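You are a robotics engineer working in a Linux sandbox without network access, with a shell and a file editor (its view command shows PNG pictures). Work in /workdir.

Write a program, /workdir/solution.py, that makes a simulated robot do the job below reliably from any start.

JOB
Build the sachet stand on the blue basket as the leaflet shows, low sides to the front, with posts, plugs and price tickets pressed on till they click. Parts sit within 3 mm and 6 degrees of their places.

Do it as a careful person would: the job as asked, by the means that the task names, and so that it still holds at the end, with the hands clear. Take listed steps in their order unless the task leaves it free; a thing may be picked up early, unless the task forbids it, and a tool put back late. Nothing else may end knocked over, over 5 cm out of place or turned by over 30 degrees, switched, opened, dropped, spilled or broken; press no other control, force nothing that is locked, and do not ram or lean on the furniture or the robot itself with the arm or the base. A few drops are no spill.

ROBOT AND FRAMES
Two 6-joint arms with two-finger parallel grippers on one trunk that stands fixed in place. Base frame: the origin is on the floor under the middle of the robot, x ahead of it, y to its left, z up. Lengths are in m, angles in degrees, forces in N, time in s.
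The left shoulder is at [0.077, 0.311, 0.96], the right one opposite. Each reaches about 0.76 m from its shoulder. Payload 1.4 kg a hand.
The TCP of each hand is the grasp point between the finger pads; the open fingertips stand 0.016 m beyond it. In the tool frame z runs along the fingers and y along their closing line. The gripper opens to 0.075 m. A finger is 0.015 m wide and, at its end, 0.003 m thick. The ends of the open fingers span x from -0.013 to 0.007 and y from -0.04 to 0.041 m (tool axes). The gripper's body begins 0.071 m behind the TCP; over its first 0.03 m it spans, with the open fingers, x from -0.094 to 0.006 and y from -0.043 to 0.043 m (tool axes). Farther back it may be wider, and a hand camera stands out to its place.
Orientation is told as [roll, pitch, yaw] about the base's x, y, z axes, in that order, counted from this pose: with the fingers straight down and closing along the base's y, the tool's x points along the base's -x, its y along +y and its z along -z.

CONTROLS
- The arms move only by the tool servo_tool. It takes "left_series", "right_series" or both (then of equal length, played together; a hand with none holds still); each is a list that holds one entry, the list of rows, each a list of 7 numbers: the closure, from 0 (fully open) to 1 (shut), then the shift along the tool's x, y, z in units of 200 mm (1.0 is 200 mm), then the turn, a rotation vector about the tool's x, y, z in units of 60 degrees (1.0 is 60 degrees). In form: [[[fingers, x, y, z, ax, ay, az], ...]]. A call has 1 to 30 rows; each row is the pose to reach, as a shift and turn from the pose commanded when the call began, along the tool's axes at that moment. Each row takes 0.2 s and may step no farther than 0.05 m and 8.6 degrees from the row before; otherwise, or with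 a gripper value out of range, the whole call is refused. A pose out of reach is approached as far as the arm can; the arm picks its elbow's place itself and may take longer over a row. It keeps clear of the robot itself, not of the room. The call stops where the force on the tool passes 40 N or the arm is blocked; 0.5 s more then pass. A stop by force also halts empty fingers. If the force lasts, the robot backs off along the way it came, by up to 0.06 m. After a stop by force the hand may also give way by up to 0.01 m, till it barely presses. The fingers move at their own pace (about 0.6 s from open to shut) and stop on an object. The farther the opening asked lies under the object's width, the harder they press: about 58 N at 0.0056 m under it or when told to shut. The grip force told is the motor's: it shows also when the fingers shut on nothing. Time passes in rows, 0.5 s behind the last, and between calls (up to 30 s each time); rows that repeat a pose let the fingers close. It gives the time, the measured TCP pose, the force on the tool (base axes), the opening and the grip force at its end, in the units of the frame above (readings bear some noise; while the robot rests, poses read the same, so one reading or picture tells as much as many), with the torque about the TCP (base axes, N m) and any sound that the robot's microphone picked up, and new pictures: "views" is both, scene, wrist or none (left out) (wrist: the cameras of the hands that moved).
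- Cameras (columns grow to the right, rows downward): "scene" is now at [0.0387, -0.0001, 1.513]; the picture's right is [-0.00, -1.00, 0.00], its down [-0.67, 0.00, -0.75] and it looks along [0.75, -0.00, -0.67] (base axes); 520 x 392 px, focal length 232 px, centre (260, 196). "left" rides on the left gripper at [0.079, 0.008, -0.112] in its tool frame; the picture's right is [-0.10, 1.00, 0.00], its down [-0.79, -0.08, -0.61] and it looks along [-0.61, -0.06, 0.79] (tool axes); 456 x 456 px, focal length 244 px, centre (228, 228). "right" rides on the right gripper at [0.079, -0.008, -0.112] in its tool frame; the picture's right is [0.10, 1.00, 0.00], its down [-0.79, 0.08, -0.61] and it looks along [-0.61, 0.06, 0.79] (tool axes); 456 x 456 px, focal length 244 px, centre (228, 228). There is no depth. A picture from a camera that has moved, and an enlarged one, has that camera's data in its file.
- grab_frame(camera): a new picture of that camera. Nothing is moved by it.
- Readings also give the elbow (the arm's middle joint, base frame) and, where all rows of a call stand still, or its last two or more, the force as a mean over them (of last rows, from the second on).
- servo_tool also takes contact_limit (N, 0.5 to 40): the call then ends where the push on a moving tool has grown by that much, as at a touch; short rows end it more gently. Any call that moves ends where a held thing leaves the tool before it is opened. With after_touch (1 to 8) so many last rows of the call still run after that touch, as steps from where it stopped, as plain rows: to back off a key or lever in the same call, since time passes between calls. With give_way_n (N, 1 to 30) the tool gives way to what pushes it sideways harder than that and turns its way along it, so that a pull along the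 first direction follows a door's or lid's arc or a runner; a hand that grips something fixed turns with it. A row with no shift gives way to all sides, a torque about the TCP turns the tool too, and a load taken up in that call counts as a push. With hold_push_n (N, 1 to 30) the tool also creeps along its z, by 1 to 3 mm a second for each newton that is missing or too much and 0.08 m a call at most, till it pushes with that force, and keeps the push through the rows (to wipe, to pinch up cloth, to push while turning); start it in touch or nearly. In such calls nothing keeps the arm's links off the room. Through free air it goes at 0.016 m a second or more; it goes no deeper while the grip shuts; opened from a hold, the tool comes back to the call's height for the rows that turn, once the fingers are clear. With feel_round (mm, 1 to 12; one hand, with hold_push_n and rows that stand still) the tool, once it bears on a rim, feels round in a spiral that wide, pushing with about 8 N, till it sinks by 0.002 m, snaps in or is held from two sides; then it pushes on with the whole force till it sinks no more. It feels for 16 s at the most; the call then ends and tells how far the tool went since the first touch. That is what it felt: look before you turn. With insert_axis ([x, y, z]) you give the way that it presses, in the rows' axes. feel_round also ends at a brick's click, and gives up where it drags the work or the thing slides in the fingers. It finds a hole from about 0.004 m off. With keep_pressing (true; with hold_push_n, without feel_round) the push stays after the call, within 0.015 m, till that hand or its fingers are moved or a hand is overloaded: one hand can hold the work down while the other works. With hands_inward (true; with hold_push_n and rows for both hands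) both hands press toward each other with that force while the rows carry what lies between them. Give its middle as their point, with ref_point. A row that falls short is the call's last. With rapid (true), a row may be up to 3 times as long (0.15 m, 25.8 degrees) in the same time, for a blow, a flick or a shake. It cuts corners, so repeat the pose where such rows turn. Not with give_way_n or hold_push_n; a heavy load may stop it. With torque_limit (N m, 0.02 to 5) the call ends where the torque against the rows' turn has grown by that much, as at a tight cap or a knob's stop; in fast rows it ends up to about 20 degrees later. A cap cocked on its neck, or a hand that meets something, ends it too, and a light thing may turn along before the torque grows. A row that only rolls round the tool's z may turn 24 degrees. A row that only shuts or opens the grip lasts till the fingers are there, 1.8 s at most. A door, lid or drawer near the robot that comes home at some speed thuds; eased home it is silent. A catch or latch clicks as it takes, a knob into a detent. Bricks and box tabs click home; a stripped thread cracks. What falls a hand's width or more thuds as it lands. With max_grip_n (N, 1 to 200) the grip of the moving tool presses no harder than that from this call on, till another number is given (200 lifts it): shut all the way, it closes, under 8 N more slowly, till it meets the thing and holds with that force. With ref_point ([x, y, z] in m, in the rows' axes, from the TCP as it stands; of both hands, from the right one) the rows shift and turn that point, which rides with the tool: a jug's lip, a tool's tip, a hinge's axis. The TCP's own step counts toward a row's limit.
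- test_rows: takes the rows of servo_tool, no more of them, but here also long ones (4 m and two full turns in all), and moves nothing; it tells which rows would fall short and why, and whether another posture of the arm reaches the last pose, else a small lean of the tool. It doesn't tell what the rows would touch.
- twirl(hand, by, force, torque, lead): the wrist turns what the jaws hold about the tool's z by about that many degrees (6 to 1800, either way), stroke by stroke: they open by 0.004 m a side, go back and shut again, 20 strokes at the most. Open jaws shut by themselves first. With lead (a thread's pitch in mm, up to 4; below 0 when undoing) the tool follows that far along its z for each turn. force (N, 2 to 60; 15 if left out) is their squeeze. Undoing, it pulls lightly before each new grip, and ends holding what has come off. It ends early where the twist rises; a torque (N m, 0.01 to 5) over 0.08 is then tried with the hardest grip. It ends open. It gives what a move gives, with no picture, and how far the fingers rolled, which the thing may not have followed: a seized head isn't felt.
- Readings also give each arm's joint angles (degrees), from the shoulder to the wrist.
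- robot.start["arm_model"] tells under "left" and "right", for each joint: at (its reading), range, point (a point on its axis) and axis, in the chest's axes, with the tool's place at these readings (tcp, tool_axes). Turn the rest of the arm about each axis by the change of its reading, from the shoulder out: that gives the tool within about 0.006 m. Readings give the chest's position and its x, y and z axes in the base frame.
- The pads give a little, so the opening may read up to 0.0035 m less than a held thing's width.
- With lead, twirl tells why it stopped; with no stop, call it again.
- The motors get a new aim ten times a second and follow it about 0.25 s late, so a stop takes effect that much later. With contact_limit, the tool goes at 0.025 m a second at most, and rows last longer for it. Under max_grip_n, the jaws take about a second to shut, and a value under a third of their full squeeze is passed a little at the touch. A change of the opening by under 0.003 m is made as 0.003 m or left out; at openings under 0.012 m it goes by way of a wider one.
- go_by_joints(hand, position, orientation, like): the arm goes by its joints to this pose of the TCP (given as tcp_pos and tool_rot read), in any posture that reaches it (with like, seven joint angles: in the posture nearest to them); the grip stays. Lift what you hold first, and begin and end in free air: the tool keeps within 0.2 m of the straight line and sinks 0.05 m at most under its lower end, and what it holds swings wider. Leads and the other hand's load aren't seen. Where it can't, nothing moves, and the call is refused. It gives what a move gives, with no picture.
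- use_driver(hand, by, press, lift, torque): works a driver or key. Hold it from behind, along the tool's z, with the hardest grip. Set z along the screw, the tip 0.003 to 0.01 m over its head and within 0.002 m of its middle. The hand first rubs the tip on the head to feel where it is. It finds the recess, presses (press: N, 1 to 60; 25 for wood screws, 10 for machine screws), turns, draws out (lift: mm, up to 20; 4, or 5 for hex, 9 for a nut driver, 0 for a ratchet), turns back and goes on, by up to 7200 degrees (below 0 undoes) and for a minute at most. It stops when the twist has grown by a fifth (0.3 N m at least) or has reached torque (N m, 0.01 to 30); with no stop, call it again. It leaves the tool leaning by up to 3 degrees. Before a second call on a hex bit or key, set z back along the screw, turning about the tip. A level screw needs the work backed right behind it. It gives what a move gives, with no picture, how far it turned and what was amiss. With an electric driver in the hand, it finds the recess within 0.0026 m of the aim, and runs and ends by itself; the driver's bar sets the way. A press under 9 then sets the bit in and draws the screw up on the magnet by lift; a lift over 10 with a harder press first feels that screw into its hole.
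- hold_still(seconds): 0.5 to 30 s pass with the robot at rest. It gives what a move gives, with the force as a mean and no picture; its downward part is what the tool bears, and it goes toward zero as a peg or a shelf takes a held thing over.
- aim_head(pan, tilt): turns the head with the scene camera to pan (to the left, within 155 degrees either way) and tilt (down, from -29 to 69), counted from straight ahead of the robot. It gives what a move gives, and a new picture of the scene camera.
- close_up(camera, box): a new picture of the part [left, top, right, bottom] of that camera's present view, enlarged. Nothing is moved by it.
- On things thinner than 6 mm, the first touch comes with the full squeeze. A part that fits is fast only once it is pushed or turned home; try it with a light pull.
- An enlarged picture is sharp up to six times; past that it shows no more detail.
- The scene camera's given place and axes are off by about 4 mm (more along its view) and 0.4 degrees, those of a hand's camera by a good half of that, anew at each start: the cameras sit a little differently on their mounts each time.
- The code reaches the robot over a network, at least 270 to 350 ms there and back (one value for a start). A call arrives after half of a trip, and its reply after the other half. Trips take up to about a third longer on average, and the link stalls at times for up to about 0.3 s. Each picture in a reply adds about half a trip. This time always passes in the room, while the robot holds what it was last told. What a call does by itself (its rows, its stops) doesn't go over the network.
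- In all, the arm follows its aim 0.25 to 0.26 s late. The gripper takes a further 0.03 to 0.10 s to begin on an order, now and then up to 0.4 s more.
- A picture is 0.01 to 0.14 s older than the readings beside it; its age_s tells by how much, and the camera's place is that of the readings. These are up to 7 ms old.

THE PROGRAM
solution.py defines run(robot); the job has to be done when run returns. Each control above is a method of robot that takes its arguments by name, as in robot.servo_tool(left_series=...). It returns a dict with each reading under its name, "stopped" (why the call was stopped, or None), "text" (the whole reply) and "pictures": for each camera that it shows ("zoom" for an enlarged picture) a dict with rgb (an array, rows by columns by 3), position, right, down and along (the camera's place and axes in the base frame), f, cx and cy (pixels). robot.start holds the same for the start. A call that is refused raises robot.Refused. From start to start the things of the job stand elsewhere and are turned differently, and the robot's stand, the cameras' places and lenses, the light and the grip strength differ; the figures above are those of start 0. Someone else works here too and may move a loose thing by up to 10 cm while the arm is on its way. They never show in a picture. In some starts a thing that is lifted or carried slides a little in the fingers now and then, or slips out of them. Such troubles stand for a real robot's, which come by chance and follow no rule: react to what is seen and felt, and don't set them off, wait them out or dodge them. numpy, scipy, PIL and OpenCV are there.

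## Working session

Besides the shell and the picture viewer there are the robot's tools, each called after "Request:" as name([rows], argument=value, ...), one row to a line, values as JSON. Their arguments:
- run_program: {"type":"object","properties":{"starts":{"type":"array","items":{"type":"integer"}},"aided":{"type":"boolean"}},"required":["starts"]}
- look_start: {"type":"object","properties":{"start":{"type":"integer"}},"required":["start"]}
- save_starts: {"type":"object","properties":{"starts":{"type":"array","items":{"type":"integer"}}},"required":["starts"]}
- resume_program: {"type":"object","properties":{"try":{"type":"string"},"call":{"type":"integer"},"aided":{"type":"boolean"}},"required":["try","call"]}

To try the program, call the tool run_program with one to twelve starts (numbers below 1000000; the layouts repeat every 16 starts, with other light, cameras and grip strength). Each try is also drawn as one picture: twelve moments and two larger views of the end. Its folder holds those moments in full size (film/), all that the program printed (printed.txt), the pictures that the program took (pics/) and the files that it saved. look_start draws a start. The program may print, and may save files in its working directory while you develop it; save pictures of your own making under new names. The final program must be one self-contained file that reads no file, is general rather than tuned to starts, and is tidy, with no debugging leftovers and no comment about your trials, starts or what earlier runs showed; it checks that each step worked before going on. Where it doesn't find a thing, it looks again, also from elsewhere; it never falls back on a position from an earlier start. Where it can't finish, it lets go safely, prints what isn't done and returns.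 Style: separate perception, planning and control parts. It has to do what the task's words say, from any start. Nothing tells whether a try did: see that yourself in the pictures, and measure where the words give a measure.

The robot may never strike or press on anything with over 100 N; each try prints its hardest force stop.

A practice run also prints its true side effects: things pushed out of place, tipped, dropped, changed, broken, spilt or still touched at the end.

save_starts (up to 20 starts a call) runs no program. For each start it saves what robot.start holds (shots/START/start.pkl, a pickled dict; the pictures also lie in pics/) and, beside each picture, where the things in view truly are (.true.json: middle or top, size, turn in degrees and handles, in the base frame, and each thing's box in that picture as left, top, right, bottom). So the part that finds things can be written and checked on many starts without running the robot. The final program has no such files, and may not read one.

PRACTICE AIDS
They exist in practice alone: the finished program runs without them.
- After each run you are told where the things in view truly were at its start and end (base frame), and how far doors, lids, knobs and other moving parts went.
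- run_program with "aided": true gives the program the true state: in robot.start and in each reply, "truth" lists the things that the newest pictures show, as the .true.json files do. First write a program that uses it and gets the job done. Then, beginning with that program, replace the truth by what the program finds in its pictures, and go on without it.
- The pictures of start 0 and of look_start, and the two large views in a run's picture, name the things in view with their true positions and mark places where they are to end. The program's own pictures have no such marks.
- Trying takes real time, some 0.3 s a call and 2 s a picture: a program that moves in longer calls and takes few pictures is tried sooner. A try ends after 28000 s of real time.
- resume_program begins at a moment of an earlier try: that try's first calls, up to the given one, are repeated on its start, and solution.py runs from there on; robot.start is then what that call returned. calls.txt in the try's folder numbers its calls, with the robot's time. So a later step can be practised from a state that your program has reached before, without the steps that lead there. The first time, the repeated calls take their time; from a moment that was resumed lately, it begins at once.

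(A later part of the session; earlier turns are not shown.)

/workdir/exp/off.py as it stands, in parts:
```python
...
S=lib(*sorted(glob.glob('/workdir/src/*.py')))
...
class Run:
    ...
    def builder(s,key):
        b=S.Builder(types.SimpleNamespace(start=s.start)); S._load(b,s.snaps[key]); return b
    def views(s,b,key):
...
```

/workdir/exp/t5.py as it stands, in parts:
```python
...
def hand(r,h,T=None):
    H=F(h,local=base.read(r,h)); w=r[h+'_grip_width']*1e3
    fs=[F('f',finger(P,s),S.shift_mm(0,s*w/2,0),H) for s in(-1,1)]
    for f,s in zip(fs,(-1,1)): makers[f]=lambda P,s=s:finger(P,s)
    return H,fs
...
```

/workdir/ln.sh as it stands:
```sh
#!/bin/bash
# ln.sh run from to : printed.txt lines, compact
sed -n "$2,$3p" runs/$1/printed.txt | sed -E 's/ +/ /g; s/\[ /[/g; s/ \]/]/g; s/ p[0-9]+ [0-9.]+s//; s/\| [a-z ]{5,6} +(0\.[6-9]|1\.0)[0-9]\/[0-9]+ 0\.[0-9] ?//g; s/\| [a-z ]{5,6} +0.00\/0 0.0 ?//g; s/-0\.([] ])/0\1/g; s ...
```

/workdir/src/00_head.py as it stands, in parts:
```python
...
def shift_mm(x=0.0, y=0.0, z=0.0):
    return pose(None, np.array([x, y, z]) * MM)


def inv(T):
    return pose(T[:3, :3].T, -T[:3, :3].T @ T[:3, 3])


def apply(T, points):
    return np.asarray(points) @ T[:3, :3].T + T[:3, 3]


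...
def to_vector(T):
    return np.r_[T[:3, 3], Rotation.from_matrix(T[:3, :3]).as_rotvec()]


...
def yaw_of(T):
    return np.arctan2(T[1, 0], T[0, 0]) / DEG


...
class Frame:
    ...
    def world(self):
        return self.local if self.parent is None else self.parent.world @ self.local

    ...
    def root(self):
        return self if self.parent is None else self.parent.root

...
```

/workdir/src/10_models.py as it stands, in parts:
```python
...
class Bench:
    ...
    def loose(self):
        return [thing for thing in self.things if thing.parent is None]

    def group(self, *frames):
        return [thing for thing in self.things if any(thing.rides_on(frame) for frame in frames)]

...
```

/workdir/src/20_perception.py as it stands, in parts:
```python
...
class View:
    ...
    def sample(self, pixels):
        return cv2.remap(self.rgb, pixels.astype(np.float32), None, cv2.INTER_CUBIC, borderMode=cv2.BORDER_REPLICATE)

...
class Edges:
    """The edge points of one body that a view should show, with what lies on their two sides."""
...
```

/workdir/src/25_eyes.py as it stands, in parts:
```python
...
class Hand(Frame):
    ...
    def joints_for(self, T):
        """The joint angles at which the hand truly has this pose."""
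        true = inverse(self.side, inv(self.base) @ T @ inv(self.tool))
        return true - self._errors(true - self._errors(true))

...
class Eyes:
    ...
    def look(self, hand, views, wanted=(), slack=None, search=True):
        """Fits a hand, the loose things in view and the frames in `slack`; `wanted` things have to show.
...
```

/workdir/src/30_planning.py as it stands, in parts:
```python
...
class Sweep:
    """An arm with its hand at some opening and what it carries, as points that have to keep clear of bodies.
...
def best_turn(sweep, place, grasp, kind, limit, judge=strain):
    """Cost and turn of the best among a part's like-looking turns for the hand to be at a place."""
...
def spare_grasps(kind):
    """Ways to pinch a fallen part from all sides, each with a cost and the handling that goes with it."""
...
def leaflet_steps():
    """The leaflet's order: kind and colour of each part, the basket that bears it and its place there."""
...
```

View /tmp/m.png

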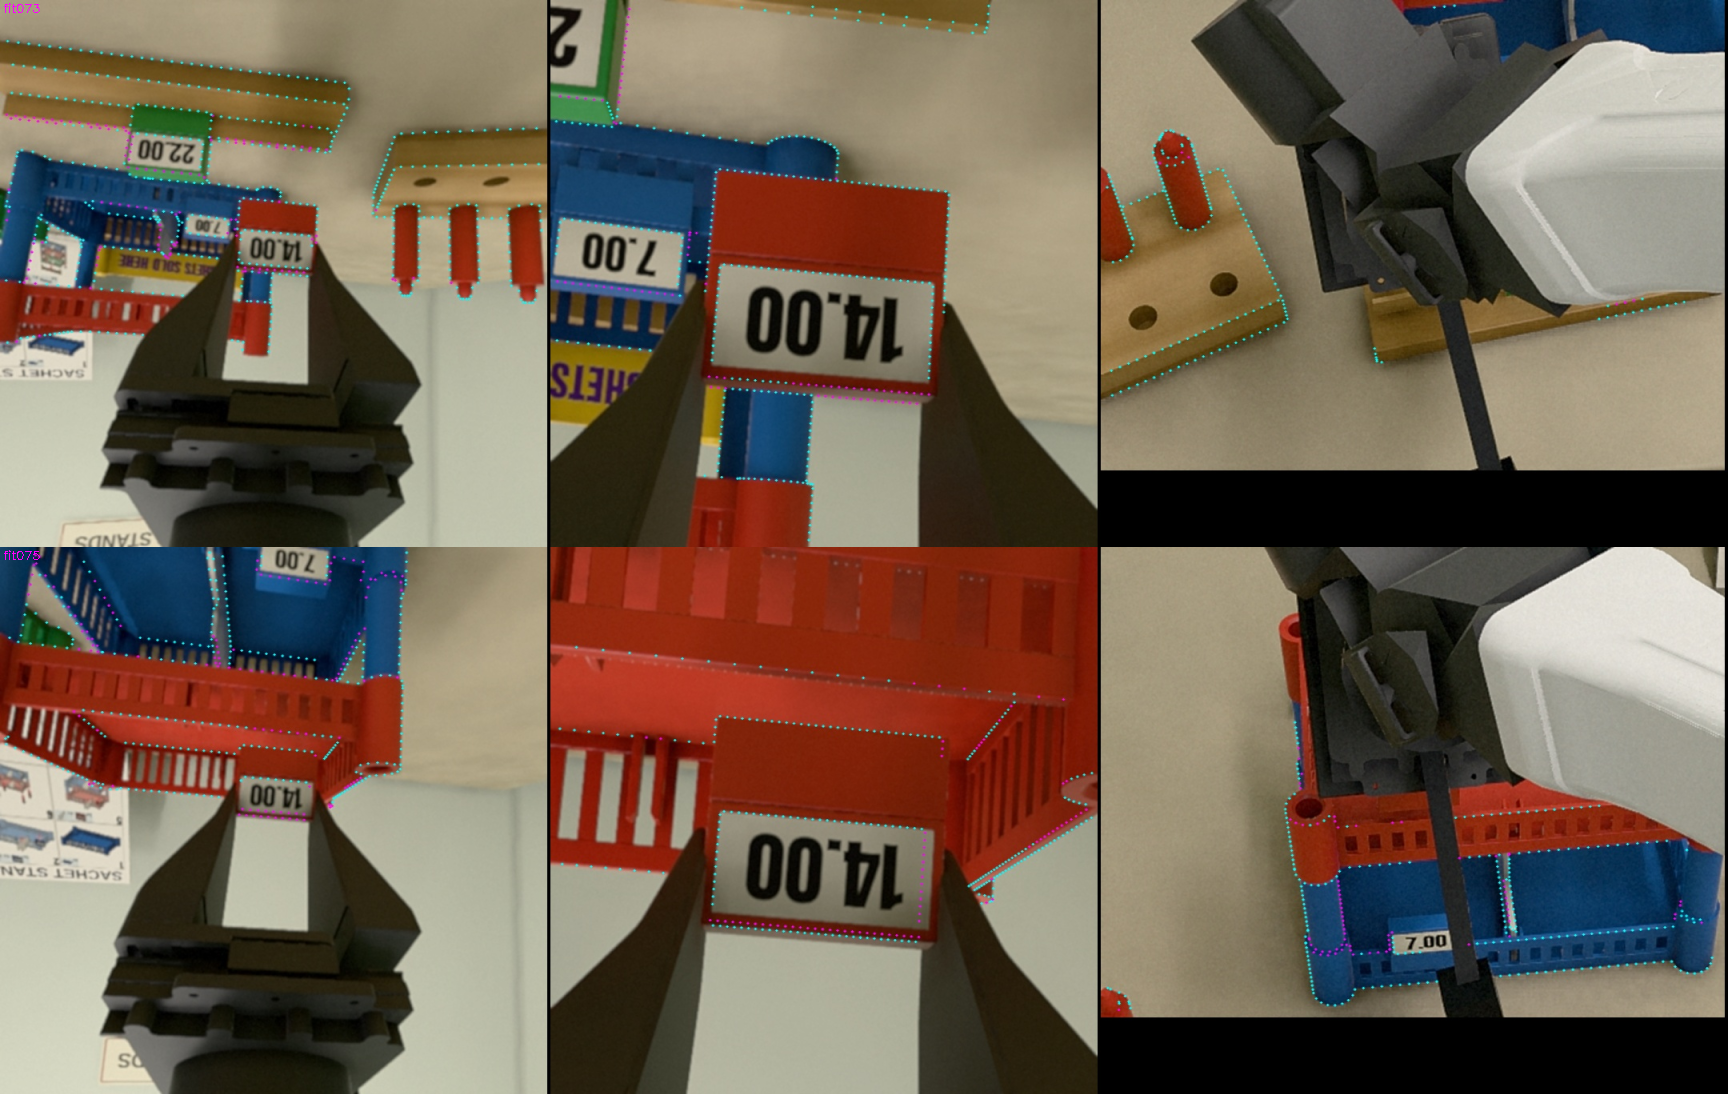

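```bash
cd /workdir && ./ln.sh 024_start42 452 512; cat exp/off.py; du -sh runs/024_start42/pics; df -h /workdir | tail -1
```

```text
=== step 16 yellow header call 648 time 1452.1 cpu 112
 hold left blue pillar tilt 68 hd 0 [-9 0 4] w 18 q [-33 47 109 -42 -14 -4]
 fit131 c654 0.83/429 | left [0.2 0.5 0.7][0.1 -0.2 0.1] | post r 0.44/34 0.1 
 settle 1 [-1.2 -1 -0.1] [0 0 0.2]
 fit132 c657 0.83/355 | left [-0.6 -0.6 -0.5][0 0.1 -0.1] 
 settle 1 [-0.7 0 -0.1] [-0.1 0 -0.2]
 width 0.0166
 fit133 c669 0.92/961 | left [0.4 0.7 1.1][-0.1 0.1 0.2] | blue b 0.92/706 26.5 | ticket 0.81/57 1.2 
no hand can take the yellow header; looking again
 fit136 c675 0.99/96 | post r 0.99/96 1.1
 fit138 c675 1.00/78 | divide 1.00/78 1.7
 fit140 c676 0.97/1143 | scene camera [0 0.1 0.1][0 -0.1 0] | blue b 0.95/590 1.3 | ticket 1.00/135 1.0 | divide 1.00/156 1.1 | plug r 0.91/97 1.2
 survey: missing []
=== step 16 yellow header call 676 time 1576.2 cpu 163
 hold left blue pillar tilt 68 hd 0 [-9 0 4] w 18 q [-41 53 97 -37 -7 -1]
 fit141 c680 0.89/439 | left [0.7 0.3 0.3][-0.1 -0.1 0] 
 settle 4 [-0.4 -0.2 0.2] [-0.1 0.3 0]
 fit142 c686 0.79/355 | left [-0.6 -0.6 -0.2][0 0 0] 
 settle 2 [0.4 0.7 -1.2] [0 0 0]
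 width 0.0166
 fit143 c697 0.93/991 | left [0.6 0.6 -0.4][0 0.1 0] | blue b 0.92/685 4.5 | header 0.98/115 1.2 
 hold right yellow header tilt 74 hd -35 [-10 102 62] w 16 q [30 84 33 -11 33 14]
 fit144 c704 0.92/167 | right [2.3 -1.6 -0.1][0.2 0.3 -0.1] 
 settle 1 [-0.3 0.1 1.4] [0.1 0.2 -0.2]
 fit145 c707 0.84/211 | right [2.3 -2.2 0.3][0.5 0.1 0.1] | blue b 0.32/22 0.3 | header 0.90/189 3.1
 settle 5 [-0.2 -0.2 0.1] [-0.1 0 0]
 width 0.0147
 fit146 c714 0.78/171 | right [3.2 -0.5 -0.4][0.5 0.2 0.3] | blue b 0.00/12 0.0 | header 0.86/104 2.3 | grip [-3 -0.2 -0.7][0.2 -0.2 -0.1] 0.80/55
 fit147 c719 0.81/447 | right [-1.2 0.5 -0.3][-0.1 -0.1 0.1] | header 0.81/84 1.2 | grip [-1.1 0 0.6][-0.3 0.9 0.5] 0.66/93
 fit148 c719 0.86/448 | right [-1.1 -0.3 -1.8][0.4 0.2 0.1] | header 0.83/82 3.6 | grip [-0.4 -0.7 -2.2][-3.8 1.1 -1] 0.91/92
 fit149 c719 0.86/447 | right [-1 -0.6 -2.1][0.4 0.1 0.1] | header 0.83/82 4.0 | grip [-0.5 -0.7 -1.6][-3.7 1.1 -1] 0.91/91
 !! call 720 stopped in row 5 (right hand): the held thing left the tool; the commanded pose is now the measured one ['stopped in row 5 (right hand): the held thing left the tool; the commanded pose i
 width 0.0
the yellow header has slipped out of the right hand
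stopped in row 5 (right hand): the held thing left the tool; the commanded pose is now the measured one; looking again
 fit151 c728 0.60/42 | header 0.60/42 2.2
 fit152 c729 0.99/96 | post r 0.99/96 1.9
 fit154 c729 1.00/78 | divide 1.00/78 2.4
 fit156 c730 0.94/1156 | scene camera [0 0 0][0 0 0] | header 0.56/45 2.1 
 survey: missing ['yellow header']
=== step 16 yellow header call 730 time 1752.1 cpu 187
 recognise c736 True 1 views [791 -92 781] -> [725 -93 748] lean 90 None
no hand can take the yellow header; looking again
 fit159 c739 0.49/43 | header 0.49/43 0.7
 fit160 c740 0.99/96 | post r 0.99/96 2.0
 fit162 c740 1.00/78 | divide 1.00/78 2.3
 fit163 c741 0.88/84 | plug r 0.88/84 1.0
 fit164 c741 0.94/1156 | scene camera [0 0 0][0 0 0] | header 0.56/45 0.2 
 survey: missing ['yellow header']
=== step 16 yellow header call 741 time 1767.9 cpu 197
 recognise c747 True 1 views [791 -91 781] -> [726 -93 746] lean 90 None
"""offline replay helpers"""
from tools import *
import sys,os
np.set_printoptions(suppress=True,precision=2,linewidth=200)
S=lib(*sorted(glob.glob('/workdir/src/*.py')))
_dev=open('/workdir/dev.py').read()
import textwrap
exec(textwrap.dedent(_dev[_dev.index('    def _dump(b)'):_dev.index('    _init0 =')]),S.__dict__)
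OLD=lib(*sorted(glob.glob('/workdir/bak/src_014/[012]*.py')))
def _restore(h):
    if len(h.state)==24: return h._believe(h.state)
    o=OLD.Hand.__new__(OLD.Hand); o.side=h.side; o.state=h.state; T=o.pose_at(h.q)
    h._believe(np.r_[o._terms(h.q)@o.state[:15],np.zeros(6),o.state[15:18],0,0,0,o.state[18:],0,0,0]); h.covariance=np.diag((S.Hand.SIGMA*.05)**2)
S._restore=_restore
def snaps(run):
    out={}
    with open(f'/workdir/runs/{run}/snaps.pkl','rb') as f:
        while 1:
            try: k,d=pickle.load(f); out.setdefault(k,d)
            except EOFError: return out
class Run:
    def __init__(s,run):
        s.run=run; s.start,s.log=pickle.load(open(f'/workdir/runs/{run}/log.pkl','rb')); s.snaps=snaps(run)
        files=[f for f in sorted(glob.glob(f'/workdir/runs/{run}/pics/*.png'),key=lambda f:int(os.path.basename(f).split('_')[0])) if '/000_' not in f]
        calls=[n for n,(a,kw,r) in enumerate(s.log) if r['pictures']]
        s.files=dict(zip(calls,files)); s.ok=len(files)==len(calls)
    def pic(s,n):
        p=dict(list(s.log[n][2]['pictures'].values())[0]); p['rgb']=cv2.imread(s.files[n])[:,:,::-1].copy(); return p
    def builder(s,key):
        b=S.Builder(types.SimpleNamespace(start=s.start)); S._load(b,s.snaps[key]); return b
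    def views(s,b,key):
        n=s.snaps[key]['call']-1; out=[]; hand=None
        while n in s.files:
            cam=s.log[n][1].get('camera','scene'); p=s.pic(n)
            if cam=='scene': out.insert(0,S.View(p,b.eyes.camera,b.eyes.gain))
            else: hand=b.hands[S.HANDS.index(cam)]; out.insert(0,S.View(p,hand.camera,hand.gain))
            n-=1
        return hand,out
73M	runs/024_start42/pics
/dev/vda        252G  6.5G   75G   8% /
```

```bash
cd /workdir && ./py - <<'E'
import cv2,numpy as np
a=[cv2.imread('runs/024_start42/fit%d.jpg'%n) for n in (145,146,149)]
top=np.hstack([a[0][:,:684],a[1][:,:684],a[2][:,:684]])
cv2.imwrite('/tmp/m.png',cv2.resize(top,None,fx=.9,fy=.9,interpolation=cv2.INTER_AREA))
E
grep -B3 -A1 "left the tool" runs/0*/printed.txt | grep -v "^--" | cut -c1-230 | grep -v "looking again" | head -40
```

```text
runs/015_start0/printed.txt-   settle 2 [ 0.2  1.2 -1.7] [-0.3  0.1  0.3]
runs/015_start0/printed.txt-   width 0.0145
runs/015_start0/printed.txt-   fit027 c72 p23 0.2s 0.94/197 | left [ 3.  -1.1 -0.4][ 0.   0.3 -0.1] | blue b 1.00/52 1.3 | red ba 1.00/62 1.3 | header 1.00/32 1.7 | grip [-2.1 -0.3 -0.1][ 0.  -0.4 -0.2] 0.78/51
runs/015_start0/printed.txt:   !! call 75 stopped in row 9 (left hand): the held thing left the tool; the commanded pose is now the measured one ['stopped in row 9 (left hand): the held thing left the tool; the commanded pose is n
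runs/015_start0/printed.txt-   fit028 c82 p26 0.2s 0.99/146 | blue b 0.99/146 1.1
runs/015_start0/printed.txt-    ~~~~~~~~~^^^^^^^^^^^^^^^^^^^^^^^^^^^^^^^^^^^^^^^^^^^^^^^^^^^^^^^^^^^^^^^^^^^^^^^^^^^^^^
runs/015_start0/printed.txt-  File "solution.py", line 1316, in send
runs/015_start0/printed.txt-    raise Stopped(reply["stopped"])
runs/015_start0/printed.txt:<run_path>.Stopped: stopped in row 9 (left hand): the held thing left the tool; the commanded pose is now the measured one
runs/015_start0/printed.txt-
runs/017_start0/printed.txt-223.6 0.015  [([16.0, -99.0, -39.0], -90.0, 0)]
runs/017_start0/printed.txt-225.0 0.015  [([17.0, -100.0, -39.0], -90.0, 0)]
runs/017_start0/printed.txt-227.0 0.015  [([16.0, -101.0, -40.0], -90.0, 0)]
runs/017_start0/printed.txt:229.1 0.0 stopped in row 4 (left hand): the held thing left the tool; the commanded pose is now the measured one [([58.0, -111.0, -136.0], -90.0, 111)]
runs/017_start0/printed.txt-231.4 0.0  [([46.0, -109.0, -114.0], -90.0, 111)]
runs/023_start38/printed.txt-   settle 2 [-0.6 -0.  -0.4] [ 0.1  0.1 -0. ]
runs/023_start38/printed.txt-   width 0.0026
runs/023_start38/printed.txt-   fit060 c255 p77 0.1s 0.87/111 | left [0.1 0.  0. ][-0.  0.  0.] | header 0.80/5 0.0 | grip [ 0.5  0.2 -0.2][-0.3 -0.  -0.1] 0.88/106
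runs/023_start38/printed.txt:   !! call 258 stopped in row 7 (left hand): the held thing left the tool; the commanded pose is now the measured one ['stopped in row 7 (left hand): the held thing left the tool; the commanded pose is
runs/023_start38/printed.txt-   width 0.0
runs/023_start38/printed.txt-the red basket has slipped out of the left hand
runs/023_start38/printed.txt-   fit061 c265 p80 0.2s 0.99/280 | blue b 0.99/280 0.5
runs/024_start42/printed.txt-   fit147 c719 p205 0.8s 0.81/447 | right [-1.2  0.5 -0.3][-0.1 -0.1  0.1] | blue b 0.86/270 0.8 | header 0.81/84 1.2 | grip [-1.1 -0.   0.6][-0.3  0.9  0.5] 0.66/93
runs/024_start42/printed.txt-   fit148 c719 p205 0.8s 0.86/448 | right [-1.1 -0.3 -1.8][0.4 0.2 0.1] | blue b 0.85/274 0.7 | header 0.83/82 3.6 | grip [-0.4 -0.7 -2.2][-3.8  1.1 -1. ] 0.91/92
runs/024_start42/printed.txt-   fit149 c719 p205 0.7s 0.86/447 | right [-1.  -0.6 -2.1][0.4 0.1 0.1] | blue b 0.86/274 0.8 | header 0.83/82 4.0 | grip [-0.5 -0.7 -1.6][-3.7  1.1 -1. ] 0.91/91
runs/024_start42/printed.txt:   !! call 720 stopped in row 5 (right hand): the held thing left the tool; the commanded pose is now the measured one ['stopped in row 5 (right hand): the held thing left the tool; the commanded pose 
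runs/024_start42/printed.txt-   width 0.0
runs/024_start42/printed.txt-the yellow header has slipped out of the right hand
runs/024_start42/printed.txt-   fit150 c728 p208 0.6s 0.95/425 | blue b 0.95/425 0.4
```

View /tmp/m.png

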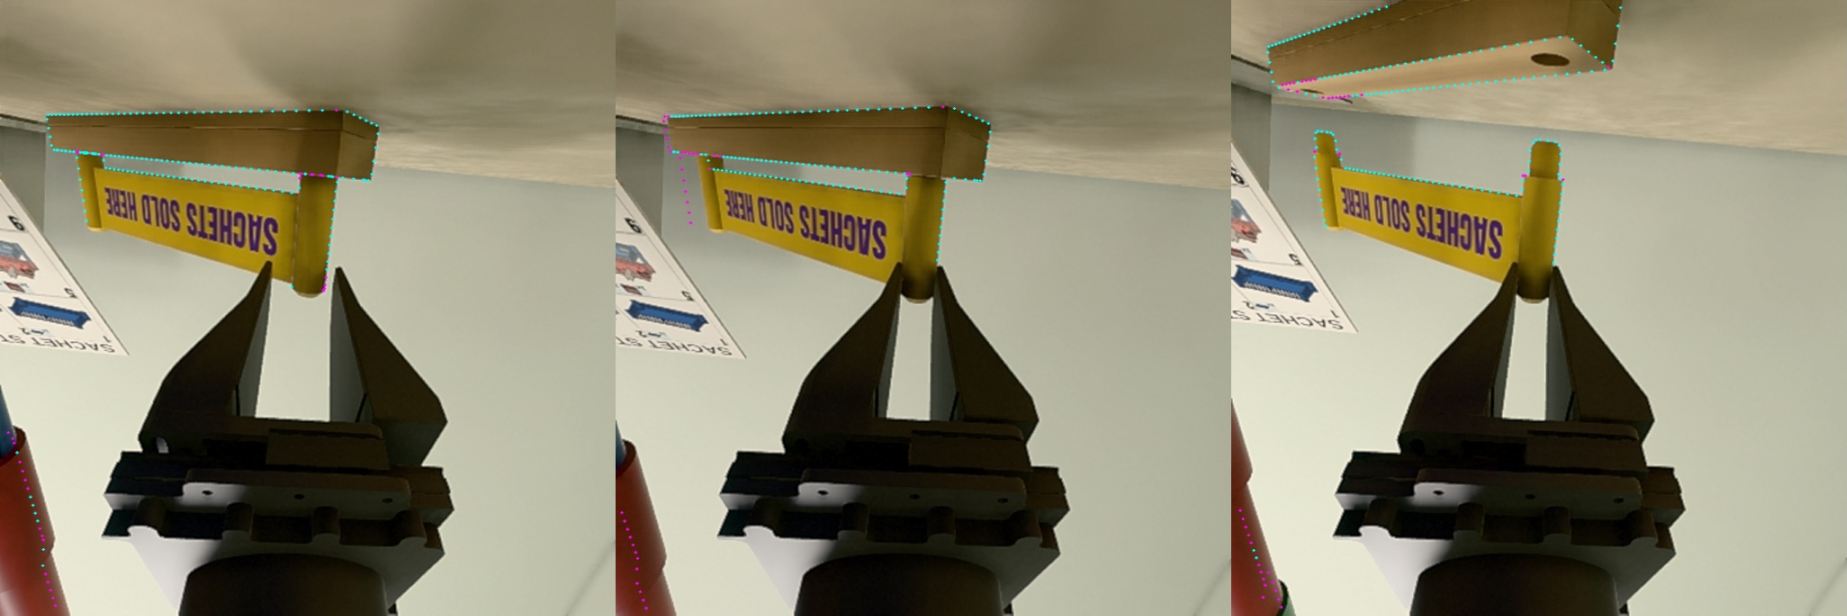

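```bash
cd /workdir && cat src/22_fallen.py; cat > exp/t70.py <<'E'
from off import *
R=Run('024_start42'); print([k for k in R.snaps if not k.startswith('fit')])
b=R.builder('survey%s'%sys.argv[1])
print([(t.name,np.round(t.world[:3,3],3).tolist(),round(S.yaw_of(t.world))) for t in b.bench.loose()])
part=[t for t in b.bench.things if t.kind=='header'][0]; print(part.world)
for things,tag in ((b.bench.things,'all'),([t for t in b.bench.things if t.root is not b.bench.stand],'no stand')):
  for h in b.hands:
    out=[]
    for cost,handling,grasp in S.spare_grasps('header'):
        sw=S.Sweep(h,handling.opening*S.MM,things)
        t,_=S.best_turn(sw,part.world,grasp,handling,60)
        if t<np.inf: out.append((round(cost+t,1),handling.width,np.round(h.joints_for(part.world@grasp)/S.DEG)))
    print(tag,h.side,sorted(out,key=lambda o:o[0])[:3])
E
./py exp/t70.py 747 2>&1 | tail -20
```

```text
class Patches:
    """The patches of a part's colour in a view that the known things do not account for."""

    def __init__(self, view, part, scene):
        self.view, self.eye = view, view.camera.world[:3, 3]
        rgb = cv2.GaussianBlur(view.rgb, (0, 0), 0.8)
        fits, colour = colour_fits(rgb), COLOURS.index(part.colour)
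        mask = fits[colour] > 0.5
        if colour == WHITE:
            mask &= rgb[..., 0] - rgb[..., 2] < 0.065 * (rgb.sum(-1) + 20)
            mask &= cv2.dilate(fits[BLUE], np.ones((7, 7))) < 0.5
        pixels = np.dstack(np.meshgrid(*map(np.arange, view.size))).reshape(-1, 2)
        rays = view.rays(pixels).reshape(rgb.shape)
        reach, colours = (found.reshape(mask.shape) for found in view.cast(pixels, scene)[:2])
        reach = np.minimum(reach, (TABLE_Z - self.eye[2]) / np.minimum(rays[..., 2], -1e-3))
        self.ground = self.eye + reach[..., None] * rays
        self.depth = view.project(self.ground)[1]
        self.depth[cv2.dilate(np.isin(colours, (colour, DARK)) * 1.0, np.ones((5, 5))) > 0] = 0
        mask &= (self.depth > 0) & np.all(np.abs(self.ground[..., :2] - (0.6, 0)) < (0.26, 0.62), axis=-1)
        self.mask = mask.astype(np.uint8)
        self.gaps = cv2.distanceTransform(1 - self.mask, cv2.DIST_L2, 3)

    def spots(self, size):
        """Area and place of each patch that is no longer than `size`."""
        count, labels = cv2.connectedComponents(cv2.dilate(self.mask, np.ones((9, 9))))
        for label in range(1, count):
            at = np.argwhere((labels == label) & (self.mask > 0))
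            place = np.median(self.ground[tuple(at.T)], axis=0)
            scale = self.view.project(place)[1] / self.view.f
            if len(at) * scale ** 2 > (7 * MM) ** 2 and np.ptp(at, axis=0).max() * scale < size:
                yield len(at) * scale ** 2, place + 15 * MM * unit(self.eye - place)

    def favour(self, points, tolerance):
        """From 1 for points that show on a patch to -1 for those that should and do not."""
        pixels, depth = self.view.project(points)
        column, row = np.moveaxis(np.clip(pixels + 0.5, 0, self.view.size - 1).astype(np.int32), -1, 0)
        favour = 1 - 2 * np.minimum(self.gaps[row, column] * depth / (self.view.f * tolerance), 1)
        return np.where(depth - tolerance > self.depth[row, column], -0.15, favour) * self.view.shows(pixels)


class Silhouette:
    """Points on the faces that have a part's colour, and how much of each shows from each direction."""

    def __init__(self, part, count=400):
        random = np.random.default_rng(0)
        hulls = [ConvexHull(solid.corners) for solid in part.solids if solid.colour == part.colour]
        corners = np.vstack([hull.points[hull.simplices] for hull in hulls])
        area = np.linalg.norm(np.cross(corners[:, 1] - corners[:, 0], corners[:, 2] - corners[:, 0]), axis=1)
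        picks = np.searchsorted(np.cumsum(area), (np.arange(count) + 0.5) / count * area.sum())
        self.part = part
        self.normals = np.vstack([hull.equations[:, :3] for hull in hulls])[picks]
        self.points = np.einsum("nk,nkj->nj", random.dirichlet((1, 1, 1), count), corners[picks])
        self.directions = unit(random.normal(size=(1000, 3)))
        self.shown = np.maximum(self.directions @ self.normals.T, 0)
        for shown, eye in zip(self.shown, self.directions):
            rays = self.points + 0.25 * MM * self.normals - eye
            reach = np.min([solid.hit(eye, unit(rays), 0)[0] for solid in part.solids], axis=0)
            shown *= reach > np.linalg.norm(rays, axis=1)

    def merit(self, patches, turns, centres, tolerance):
        """How well poses cover the patches. A white part stands out from the table only where it faces upward."""
        points = (self.points - self.part.ball[0]) @ turns.transpose(0, 2, 1) + centres[:, None]
        least = -ramp(turns[:, 2] @ self.normals.T, 0.0, 0.6) if self.part.colour == "white" else -1
        total = -np.maximum(TABLE_Z - tolerance - points[..., 2].min(1), 0) / MM
        for seen in patches:
            direction = (np.einsum("ni,nij->nj", seen.eye - centres, turns) @ self.directions.T).argmax(1)
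            total += (self.shown[direction] * np.maximum(seen.favour(points, tolerance), least)).sum(1)
        return total

    def likely_poses(self, patches, place, turns, tilting, trials=60):
        """The poses near a place at which the part covers the patches best, each with its merit."""
        random, (middle, radius) = np.random.default_rng(0), self.part.ball
        centres = np.tile(place, (len(turns), 1))
        for stride, kept in zip(np.geomspace(1, 0.04, 18), np.geomspace(2 * len(turns), 12, 18).astype(int)):
            steps = random.normal(size=(len(turns) * trials, 6)) * stride
            steps[::trials] = 0
            twists = Rotation.from_rotvec(steps[:, 3:] * (tilting, tilting, 1) * 20 * DEG).as_matrix()
            turns = twists @ turns.repeat(trials, axis=0)
            centres = centres.repeat(trials, axis=0) + steps[:, :3] * (8 * MM + 0.15 * radius)
            merit = self.merit(patches, turns, centres, MM + 0.15 * stride * radius)
            best = np.arange(0, len(merit), trials) + merit.reshape(-1, trials).argmax(1)
            best = best[np.argsort(-merit[best])[:kept]]
            turns, centres, merit = turns[best], centres[best], merit[best]
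        return [(value, pose(R, centre - R @ middle)) for value, R, centre in zip(merit, turns, centres)]


def fit_fallen(part, views, scene, place):
    """Puts a part where the views show it near a place, flat on one of its sides or leaning, and gives that fit."""
    patches, silhouette = [Patches(view, part, scene) for view in views], Silhouette(part)
    sides = [turn("x", angle) for angle in (0, 90, 180, 270)] + [turn("y", angle) for angle in both(90)]
    flat = np.array([turn("z", yaw) @ side for yaw in range(0, 360, 40) for side in sides])
    scores, results = [], []
    for tilting, turns in enumerate((flat, Rotation.random(60, 0).as_matrix())):
        for merit, T in silhouette.likely_poses(patches, place, turns, tilting):
            part.put(T)
            fit = Fit(views, [part], scene + [part], {part: spread(2, 2 + 3 * tilting)}).run(False)
            scores.append((merit, sum(np.sum(hits - 0.5) for _, hits in fit.matches), tilting))
            results.append((fit, part.local))
    fit, part.local = results[np.argmax(scores / np.max(scores, axis=0, initial=1) @ (1.0, 0.6, -0.1))]
    return fit


['step0', 'step1', 'step2', 'step3', 'step4', 'step5', 'step6', 'step7', 'step8', 'step9', 'step10', 'step11', 'step12', 'step13', 'step14', 'step15', 'step16', 'survey671', 'survey725', 'rec736', 'survey736', 'rec747', 'survey747', 'rec758', 'survey758', 'rec769', 'survey769', 'rec780', 'survey780', 'rec791', 'survey791', 'survey818']
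[('blue basket', [0.632, -0.199, 0.74], 21), ('header rack', [0.791, -0.091, 0.74], 31), ('post rack', [0.5, 0.166, 0.74], -10), ('ticket rack', [0.463, -0.025, 0.74], -3), ('divider rack', [0.463, -0.278, 0.74], -2), ('plug rack', [0.473, -0.397, 0.74], -77), ('yellow header', [0.697, -0.107, 0.746], 101)]
[[-0.   -0.45  0.89  0.7 ]
 [ 0.01  0.89  0.45 -0.11]
 [-1.    0.01  0.    0.75]
 [ 0.    0.    0.    1.  ]]
all left []
all right []
no stand left []
no stand right []
```

View /workdir/runs/024_start42/film.png

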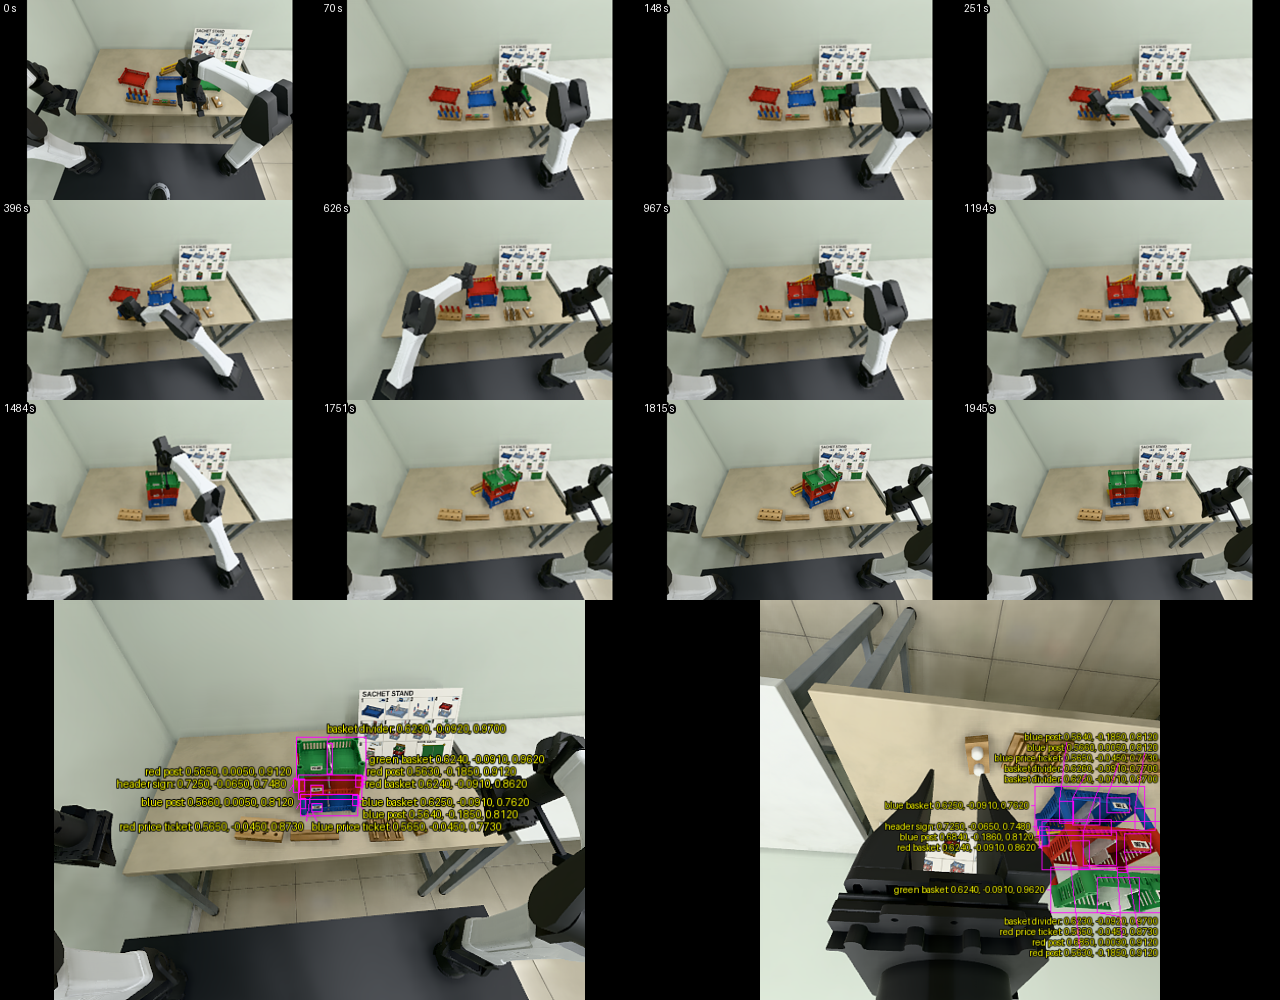

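```bash
cd /workdir
cat > exp/t71.py <<'E'
"""true image motion of held parts between looks (edge offsets under the first in-grip pose)"""
from off import *
for run in sys.argv[1:]:
    R=Run(run); assert R.ok; ref=None; rows=[]
    for key in R.snaps:
        if key.startswith('step'): step=key
        if not key.startswith('fit'): continue
        b=R.builder(key); hand,views=R.views(b,key)
        held=b.bench.group(hand) if hand else []
        if not held: ref=None; continue
        part=held[0]; v=views[0]
        if v.camera is not hand.camera: continue
        G=S.inv(hand.world)@part.world
        if ref is None:
            e=S.Edges(v,part,[part]+hand.fingers,2.0); ref=dict(px=e.pixels,ac=e.across,G=G); first=True
        else: first=False
        st=np.arange(-14,14.01,.25); line=ref['px'][:,None]+st[:,None]*ref['ac'][:,None]
        pr=v.sample(line); g=np.linalg.norm(np.gradient(cv2.GaussianBlur(pr,(9,1),2),axis=1),axis=2)*4
        if first:
            w=np.abs(st)<=2; k=np.argmax(g*w,1); ref['at']=st[k]; ref['ok']=g[np.arange(len(k)),k]>6; ref['prev']=None; continue
        w=np.abs(st[None]-ref['at'][:,None])<=1.5; k=np.argmax(g*w,1); d=st[k]-ref['at']; ok=(g[np.arange(len(k)),k]>4)&(np.abs(d)<=.75)
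        share=ok[ref['ok']].mean(); dG=S.to_vector(S.inv(ref['G'])@G)
        rows.append((run,step,key,part.name,share,dG))
    pickle.dump(rows,open('/tmp/t71_%s.pkl'%run,'wb'))
E
ls runs | grep ^024 | xargs -P2 -n6 ./py exp/t71.py; ./py - <<'E'
import pickle,glob,numpy as np,itertools
np.set_printoptions(suppress=True,precision=1)
rows=sum([pickle.load(open(f,'rb')) for f in sorted(glob.glob('/tmp/t71_*'))],[])
print(len(rows),np.percentile([r[4] for r in rows],[5,10,25,50,75])*100)
for k,g in itertools.groupby(rows,key=lambda r:(r[0],r[1],r[3])):
    g=list(g)
    if min(r[4] for r in g[:3])<.5: print(k[0][9:],k[1],k[2],g[0][2],[int(r[4]*100) for r in g][:8],g[min(3,len(g)-1)][5][:3]*1e3,g[min(3,len(g)-1)][5][3:]*57.3)
E
```

```text
916 [38.6 52.8 66.7 76.7 84.3]
42 step16 yellow header fit147 [48] [-0.2 -0.5  3.5] [-0.2 -0.1 -0.2]
45 step16 yellow header fit136 [42, 35, 21] [ 0.6  1.3 -0.6] [-1.   1.8  0.1]
45 step17 white plug fit150 [38, 37, 35, 16] [-0.6  0.   0.2] [-0.3 -0.8  0.3]
45 step18 white plug fit157 [72, 47, 62, 62, 56] [-0.9  0.2  0.4] [-0.1  0.1  0.2]
46 step2 blue post fit033 [88, 36, 36, 42, 34] [-0.2  0.2  1.6] [0.  0.5 0. ]
46 step16 yellow header fit136 [38, 29, 29] [ 2.7  0.5 -0. ] [-1.3  2.9 -1.9]
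47 step6 red basket fit061 [42, 42, 40] [-1.   0.2 -0.5] [ 0.3  0.3 -0.4]
49 step6 red basket fit065 [44, 41, 35] [ 0.  -0.1  0.1] [ 0.2 -0.2  0. ]
49 step13 green basket fit114 [55, 48, 47] [ 0.9 -0.5 -1.4] [-0.8 -0.  -0.7]
49 step16 yellow header fit161 [53, 49, 52] [ 5.  -2.1  1.1] [0.4 0.7 2.3]
50 step13 green basket fit159 [35, 35, 32] [-0.8  0.  -0.9] [-0.3  0.2  0.5]
50 step16 yellow header fit217 [53, 48, 42] [ 4.5  2.5 -0.9] [-0.6  1.1 -2. ]
51 step6 red basket fit061 [58, 34, 34] [-0.8  0.3 -4.1] [0.7 0.4 0. ]
51 step16 yellow header fit132 [55, 34, 31] [ 1.6  1.8 -1. ] [-0.8  2.8 -0.5]
52 step1 white divider fit026 [78, 42, 40, 37] [ 1.   0.2 -2.7] [ 0.3 -2.1  0.4]
52 step18 white plug fit160 [70, 44, 36, 36] [-0.4  0.1  0.2] [-0.1  0.9  0.3]
56 step16 yellow header fit135 [43, 40, 41] [ 3.2  1.2 -0.6] [-0.6  0.9 -1.7]
```

```bash
cd /workdir && cat > exp/t72.py <<'E'
"""error of the in-grip estimates at each stage, judged by the part sitting in its seat"""
from off import *
steps=list(S.leaflet_steps())
for run in sys.argv[1:]:
    R=Run(run); rows=[]; seq={}
    for key in R.snaps:
        if key.startswith('step'): step=int(key[4:])
        if key.startswith('fit'): seq.setdefault(step,[]).append(key)
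    for step,keys in seq.items():
        kind,colour,bearer,at=steps[step]
        if kind not in('ticket','post','plug'): continue
        G=[]; last=None
        for key in keys:
            b=R.builder(key); held=b.bench.group(*b.hands)
            if held: G.append(S.inv(held[0].root.world)@held[0].world); last=(key,b,held[0])
        if len(G)!=5: continue
        key,b,part=last; hand,views=R.views(b,key)
        b.eyes.look(hand,views,search=False)
        seat=b.bench.baskets[bearer].world@S.shift_mm(*at)
        rows.append((run,step,kind,[S.apply(S.inv(seat)@hand.world@g,(0,0,.006))*1e3-(0,0,6) for g in G],[S.to_vector(S.inv(G[0])@g) for g in G],S.yaw_of(S.inv(seat)@part.world)))
    pickle.dump(rows,open('/tmp/t72_%s.pkl'%run,'wb'))
E
ls runs | grep ^024 | xargs -P2 -n6 ./py exp/t72.py; ./py - <<'E'
import pickle,glob,numpy as np,itertools
np.set_printoptions(suppress=True,precision=2,linewidth=200)
rows=sum([pickle.load(open(f,'rb')) for f in sorted(glob.glob('/tmp/t72_*'))],[])
for kind in('ticket','post','plug'):
    rr=[r for r in rows if r[2]==kind]; E=np.array([r[3] for r in rr]); a=np.radians([r[5] for r in rr])[:,None]
    E=np.stack([E[...,0]*np.cos(a)+E[...,1]*np.sin(a),-E[...,0]*np.sin(a)+E[...,1]*np.cos(a),E[...,2]],-1)
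    D=np.array([r[4] for r in rr])*np.repeat([1e3,57.3],3)
    print(kind,len(rr))
    for k,n in enumerate(['rack','closed','lifted','arrived','tap']): print('  %-8s'%n,'mean',E[:,k].mean(0),'sd',E[:,k].std(0),'| change mean',D[:,k].mean(0),'sd',D[:,k].std(0))
E
```

```text
ticket 28
  rack     mean [-0.22 -0.12  1.68] sd [0.64 0.43 0.64] | change mean [0. 0. 0. 0. 0. 0.] sd [0. 0. 0. 0. 0. 0.]
  closed   mean [-0.04  0.06  1.74] sd [0.55 0.45 0.49] | change mean [ 0.18  0.2   0.06  0.19 -0.05  0.05] sd [0.37 0.16 0.36 0.18 0.66 0.09]
  lifted   mean [-0.28  0.02  1.96] sd [0.52 0.46 0.51] | change mean [-0.01  0.15  0.28  0.07 -0.56 -0.04] sd [0.43 0.14 0.37 0.17 1.05 0.32]
  arrived  mean [-0.57  0.09  1.94] sd [0.68 0.42 0.57] | change mean [-0.36  0.22  0.25  0.19  0.02  0.12] sd [0.67 0.16 0.46 0.17 1.35 0.39]
  tap      mean [-0.23  0.08  1.92] sd [0.43 0.44 0.53] | change mean [ 0.06  0.22  0.24  0.19 -0.71  0.09] sd [0.53 0.15 0.43 0.19 1.07 0.33]
post 89
  rack     mean [ 0.03 -0.16  1.66] sd [0.57 0.46 0.57] | change mean [0. 0. 0. 0. 0. 0.] sd [0. 0. 0. 0. 0. 0.]
  closed   mean [ 0.86 -0.06  1.56] sd [0.61 0.39 0.51] | change mean [ 0.88  0.11 -0.1   0.08 -0.39  0.01] sd [0.51 0.33 0.4  0.28 0.32 0.06]
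  lifted   mean [ 0.09 -0.03  1.61] sd [0.56 0.33 0.46] | change mean [ 0.02  0.15 -0.04  0.12  0.45  0.01] sd [0.48 0.29 0.43 0.22 0.63 0.08]
  arrived  mean [ 1.01 -0.11  1.54] sd [0.99 0.32 0.5 ] | change mean [ 0.98  0.05 -0.11  0.02  0.04  0.02] sd [1.04 0.39 0.55 0.26 0.95 0.11]
  tap      mean [ 0.6  -0.12  1.4 ] sd [0.68 0.3  0.55] | change mean [ 0.57  0.04 -0.25  0.    0.1   0.02] sd [0.89 0.28 0.62 0.24 0.96 0.11]
plug 18
  rack     mean [ 0.3  -0.08  1.59] sd [0.61 0.28 0.54] | change mean [0. 0. 0. 0. 0. 0.] sd [0. 0. 0. 0. 0. 0.]
  closed   mean [0.25 0.04 2.  ] sd [1.01 0.33 0.82] | change mean [-0.05  0.13  0.41  0.07  0.03  0.06] sd [0.85 0.25 0.62 0.19 0.52 0.11]
  lifted   mean [-0.31  0.05  1.98] sd [0.78 0.28 0.67] | change mean [-0.6   0.11  0.38 -0.2  -0.19  0.26] sd [0.83 0.11 0.41 0.23 1.37 0.22]
  arrived  mean [-0.25  0.01  1.93] sd [0.99 0.29 0.7 ] | change mean [-0.53  0.06  0.35 -0.28 -0.27  0.25] sd [1.01 0.16 0.39 0.31 1.73 0.16]
  tap      mean [-0.52  0.1   2.06] sd [0.66 0.29 0.56] | change mean [-0.83  0.17  0.47 -0.1   0.01  0.26] sd [0.5  0.11 0.33 0.23 1.29 0.14]
```

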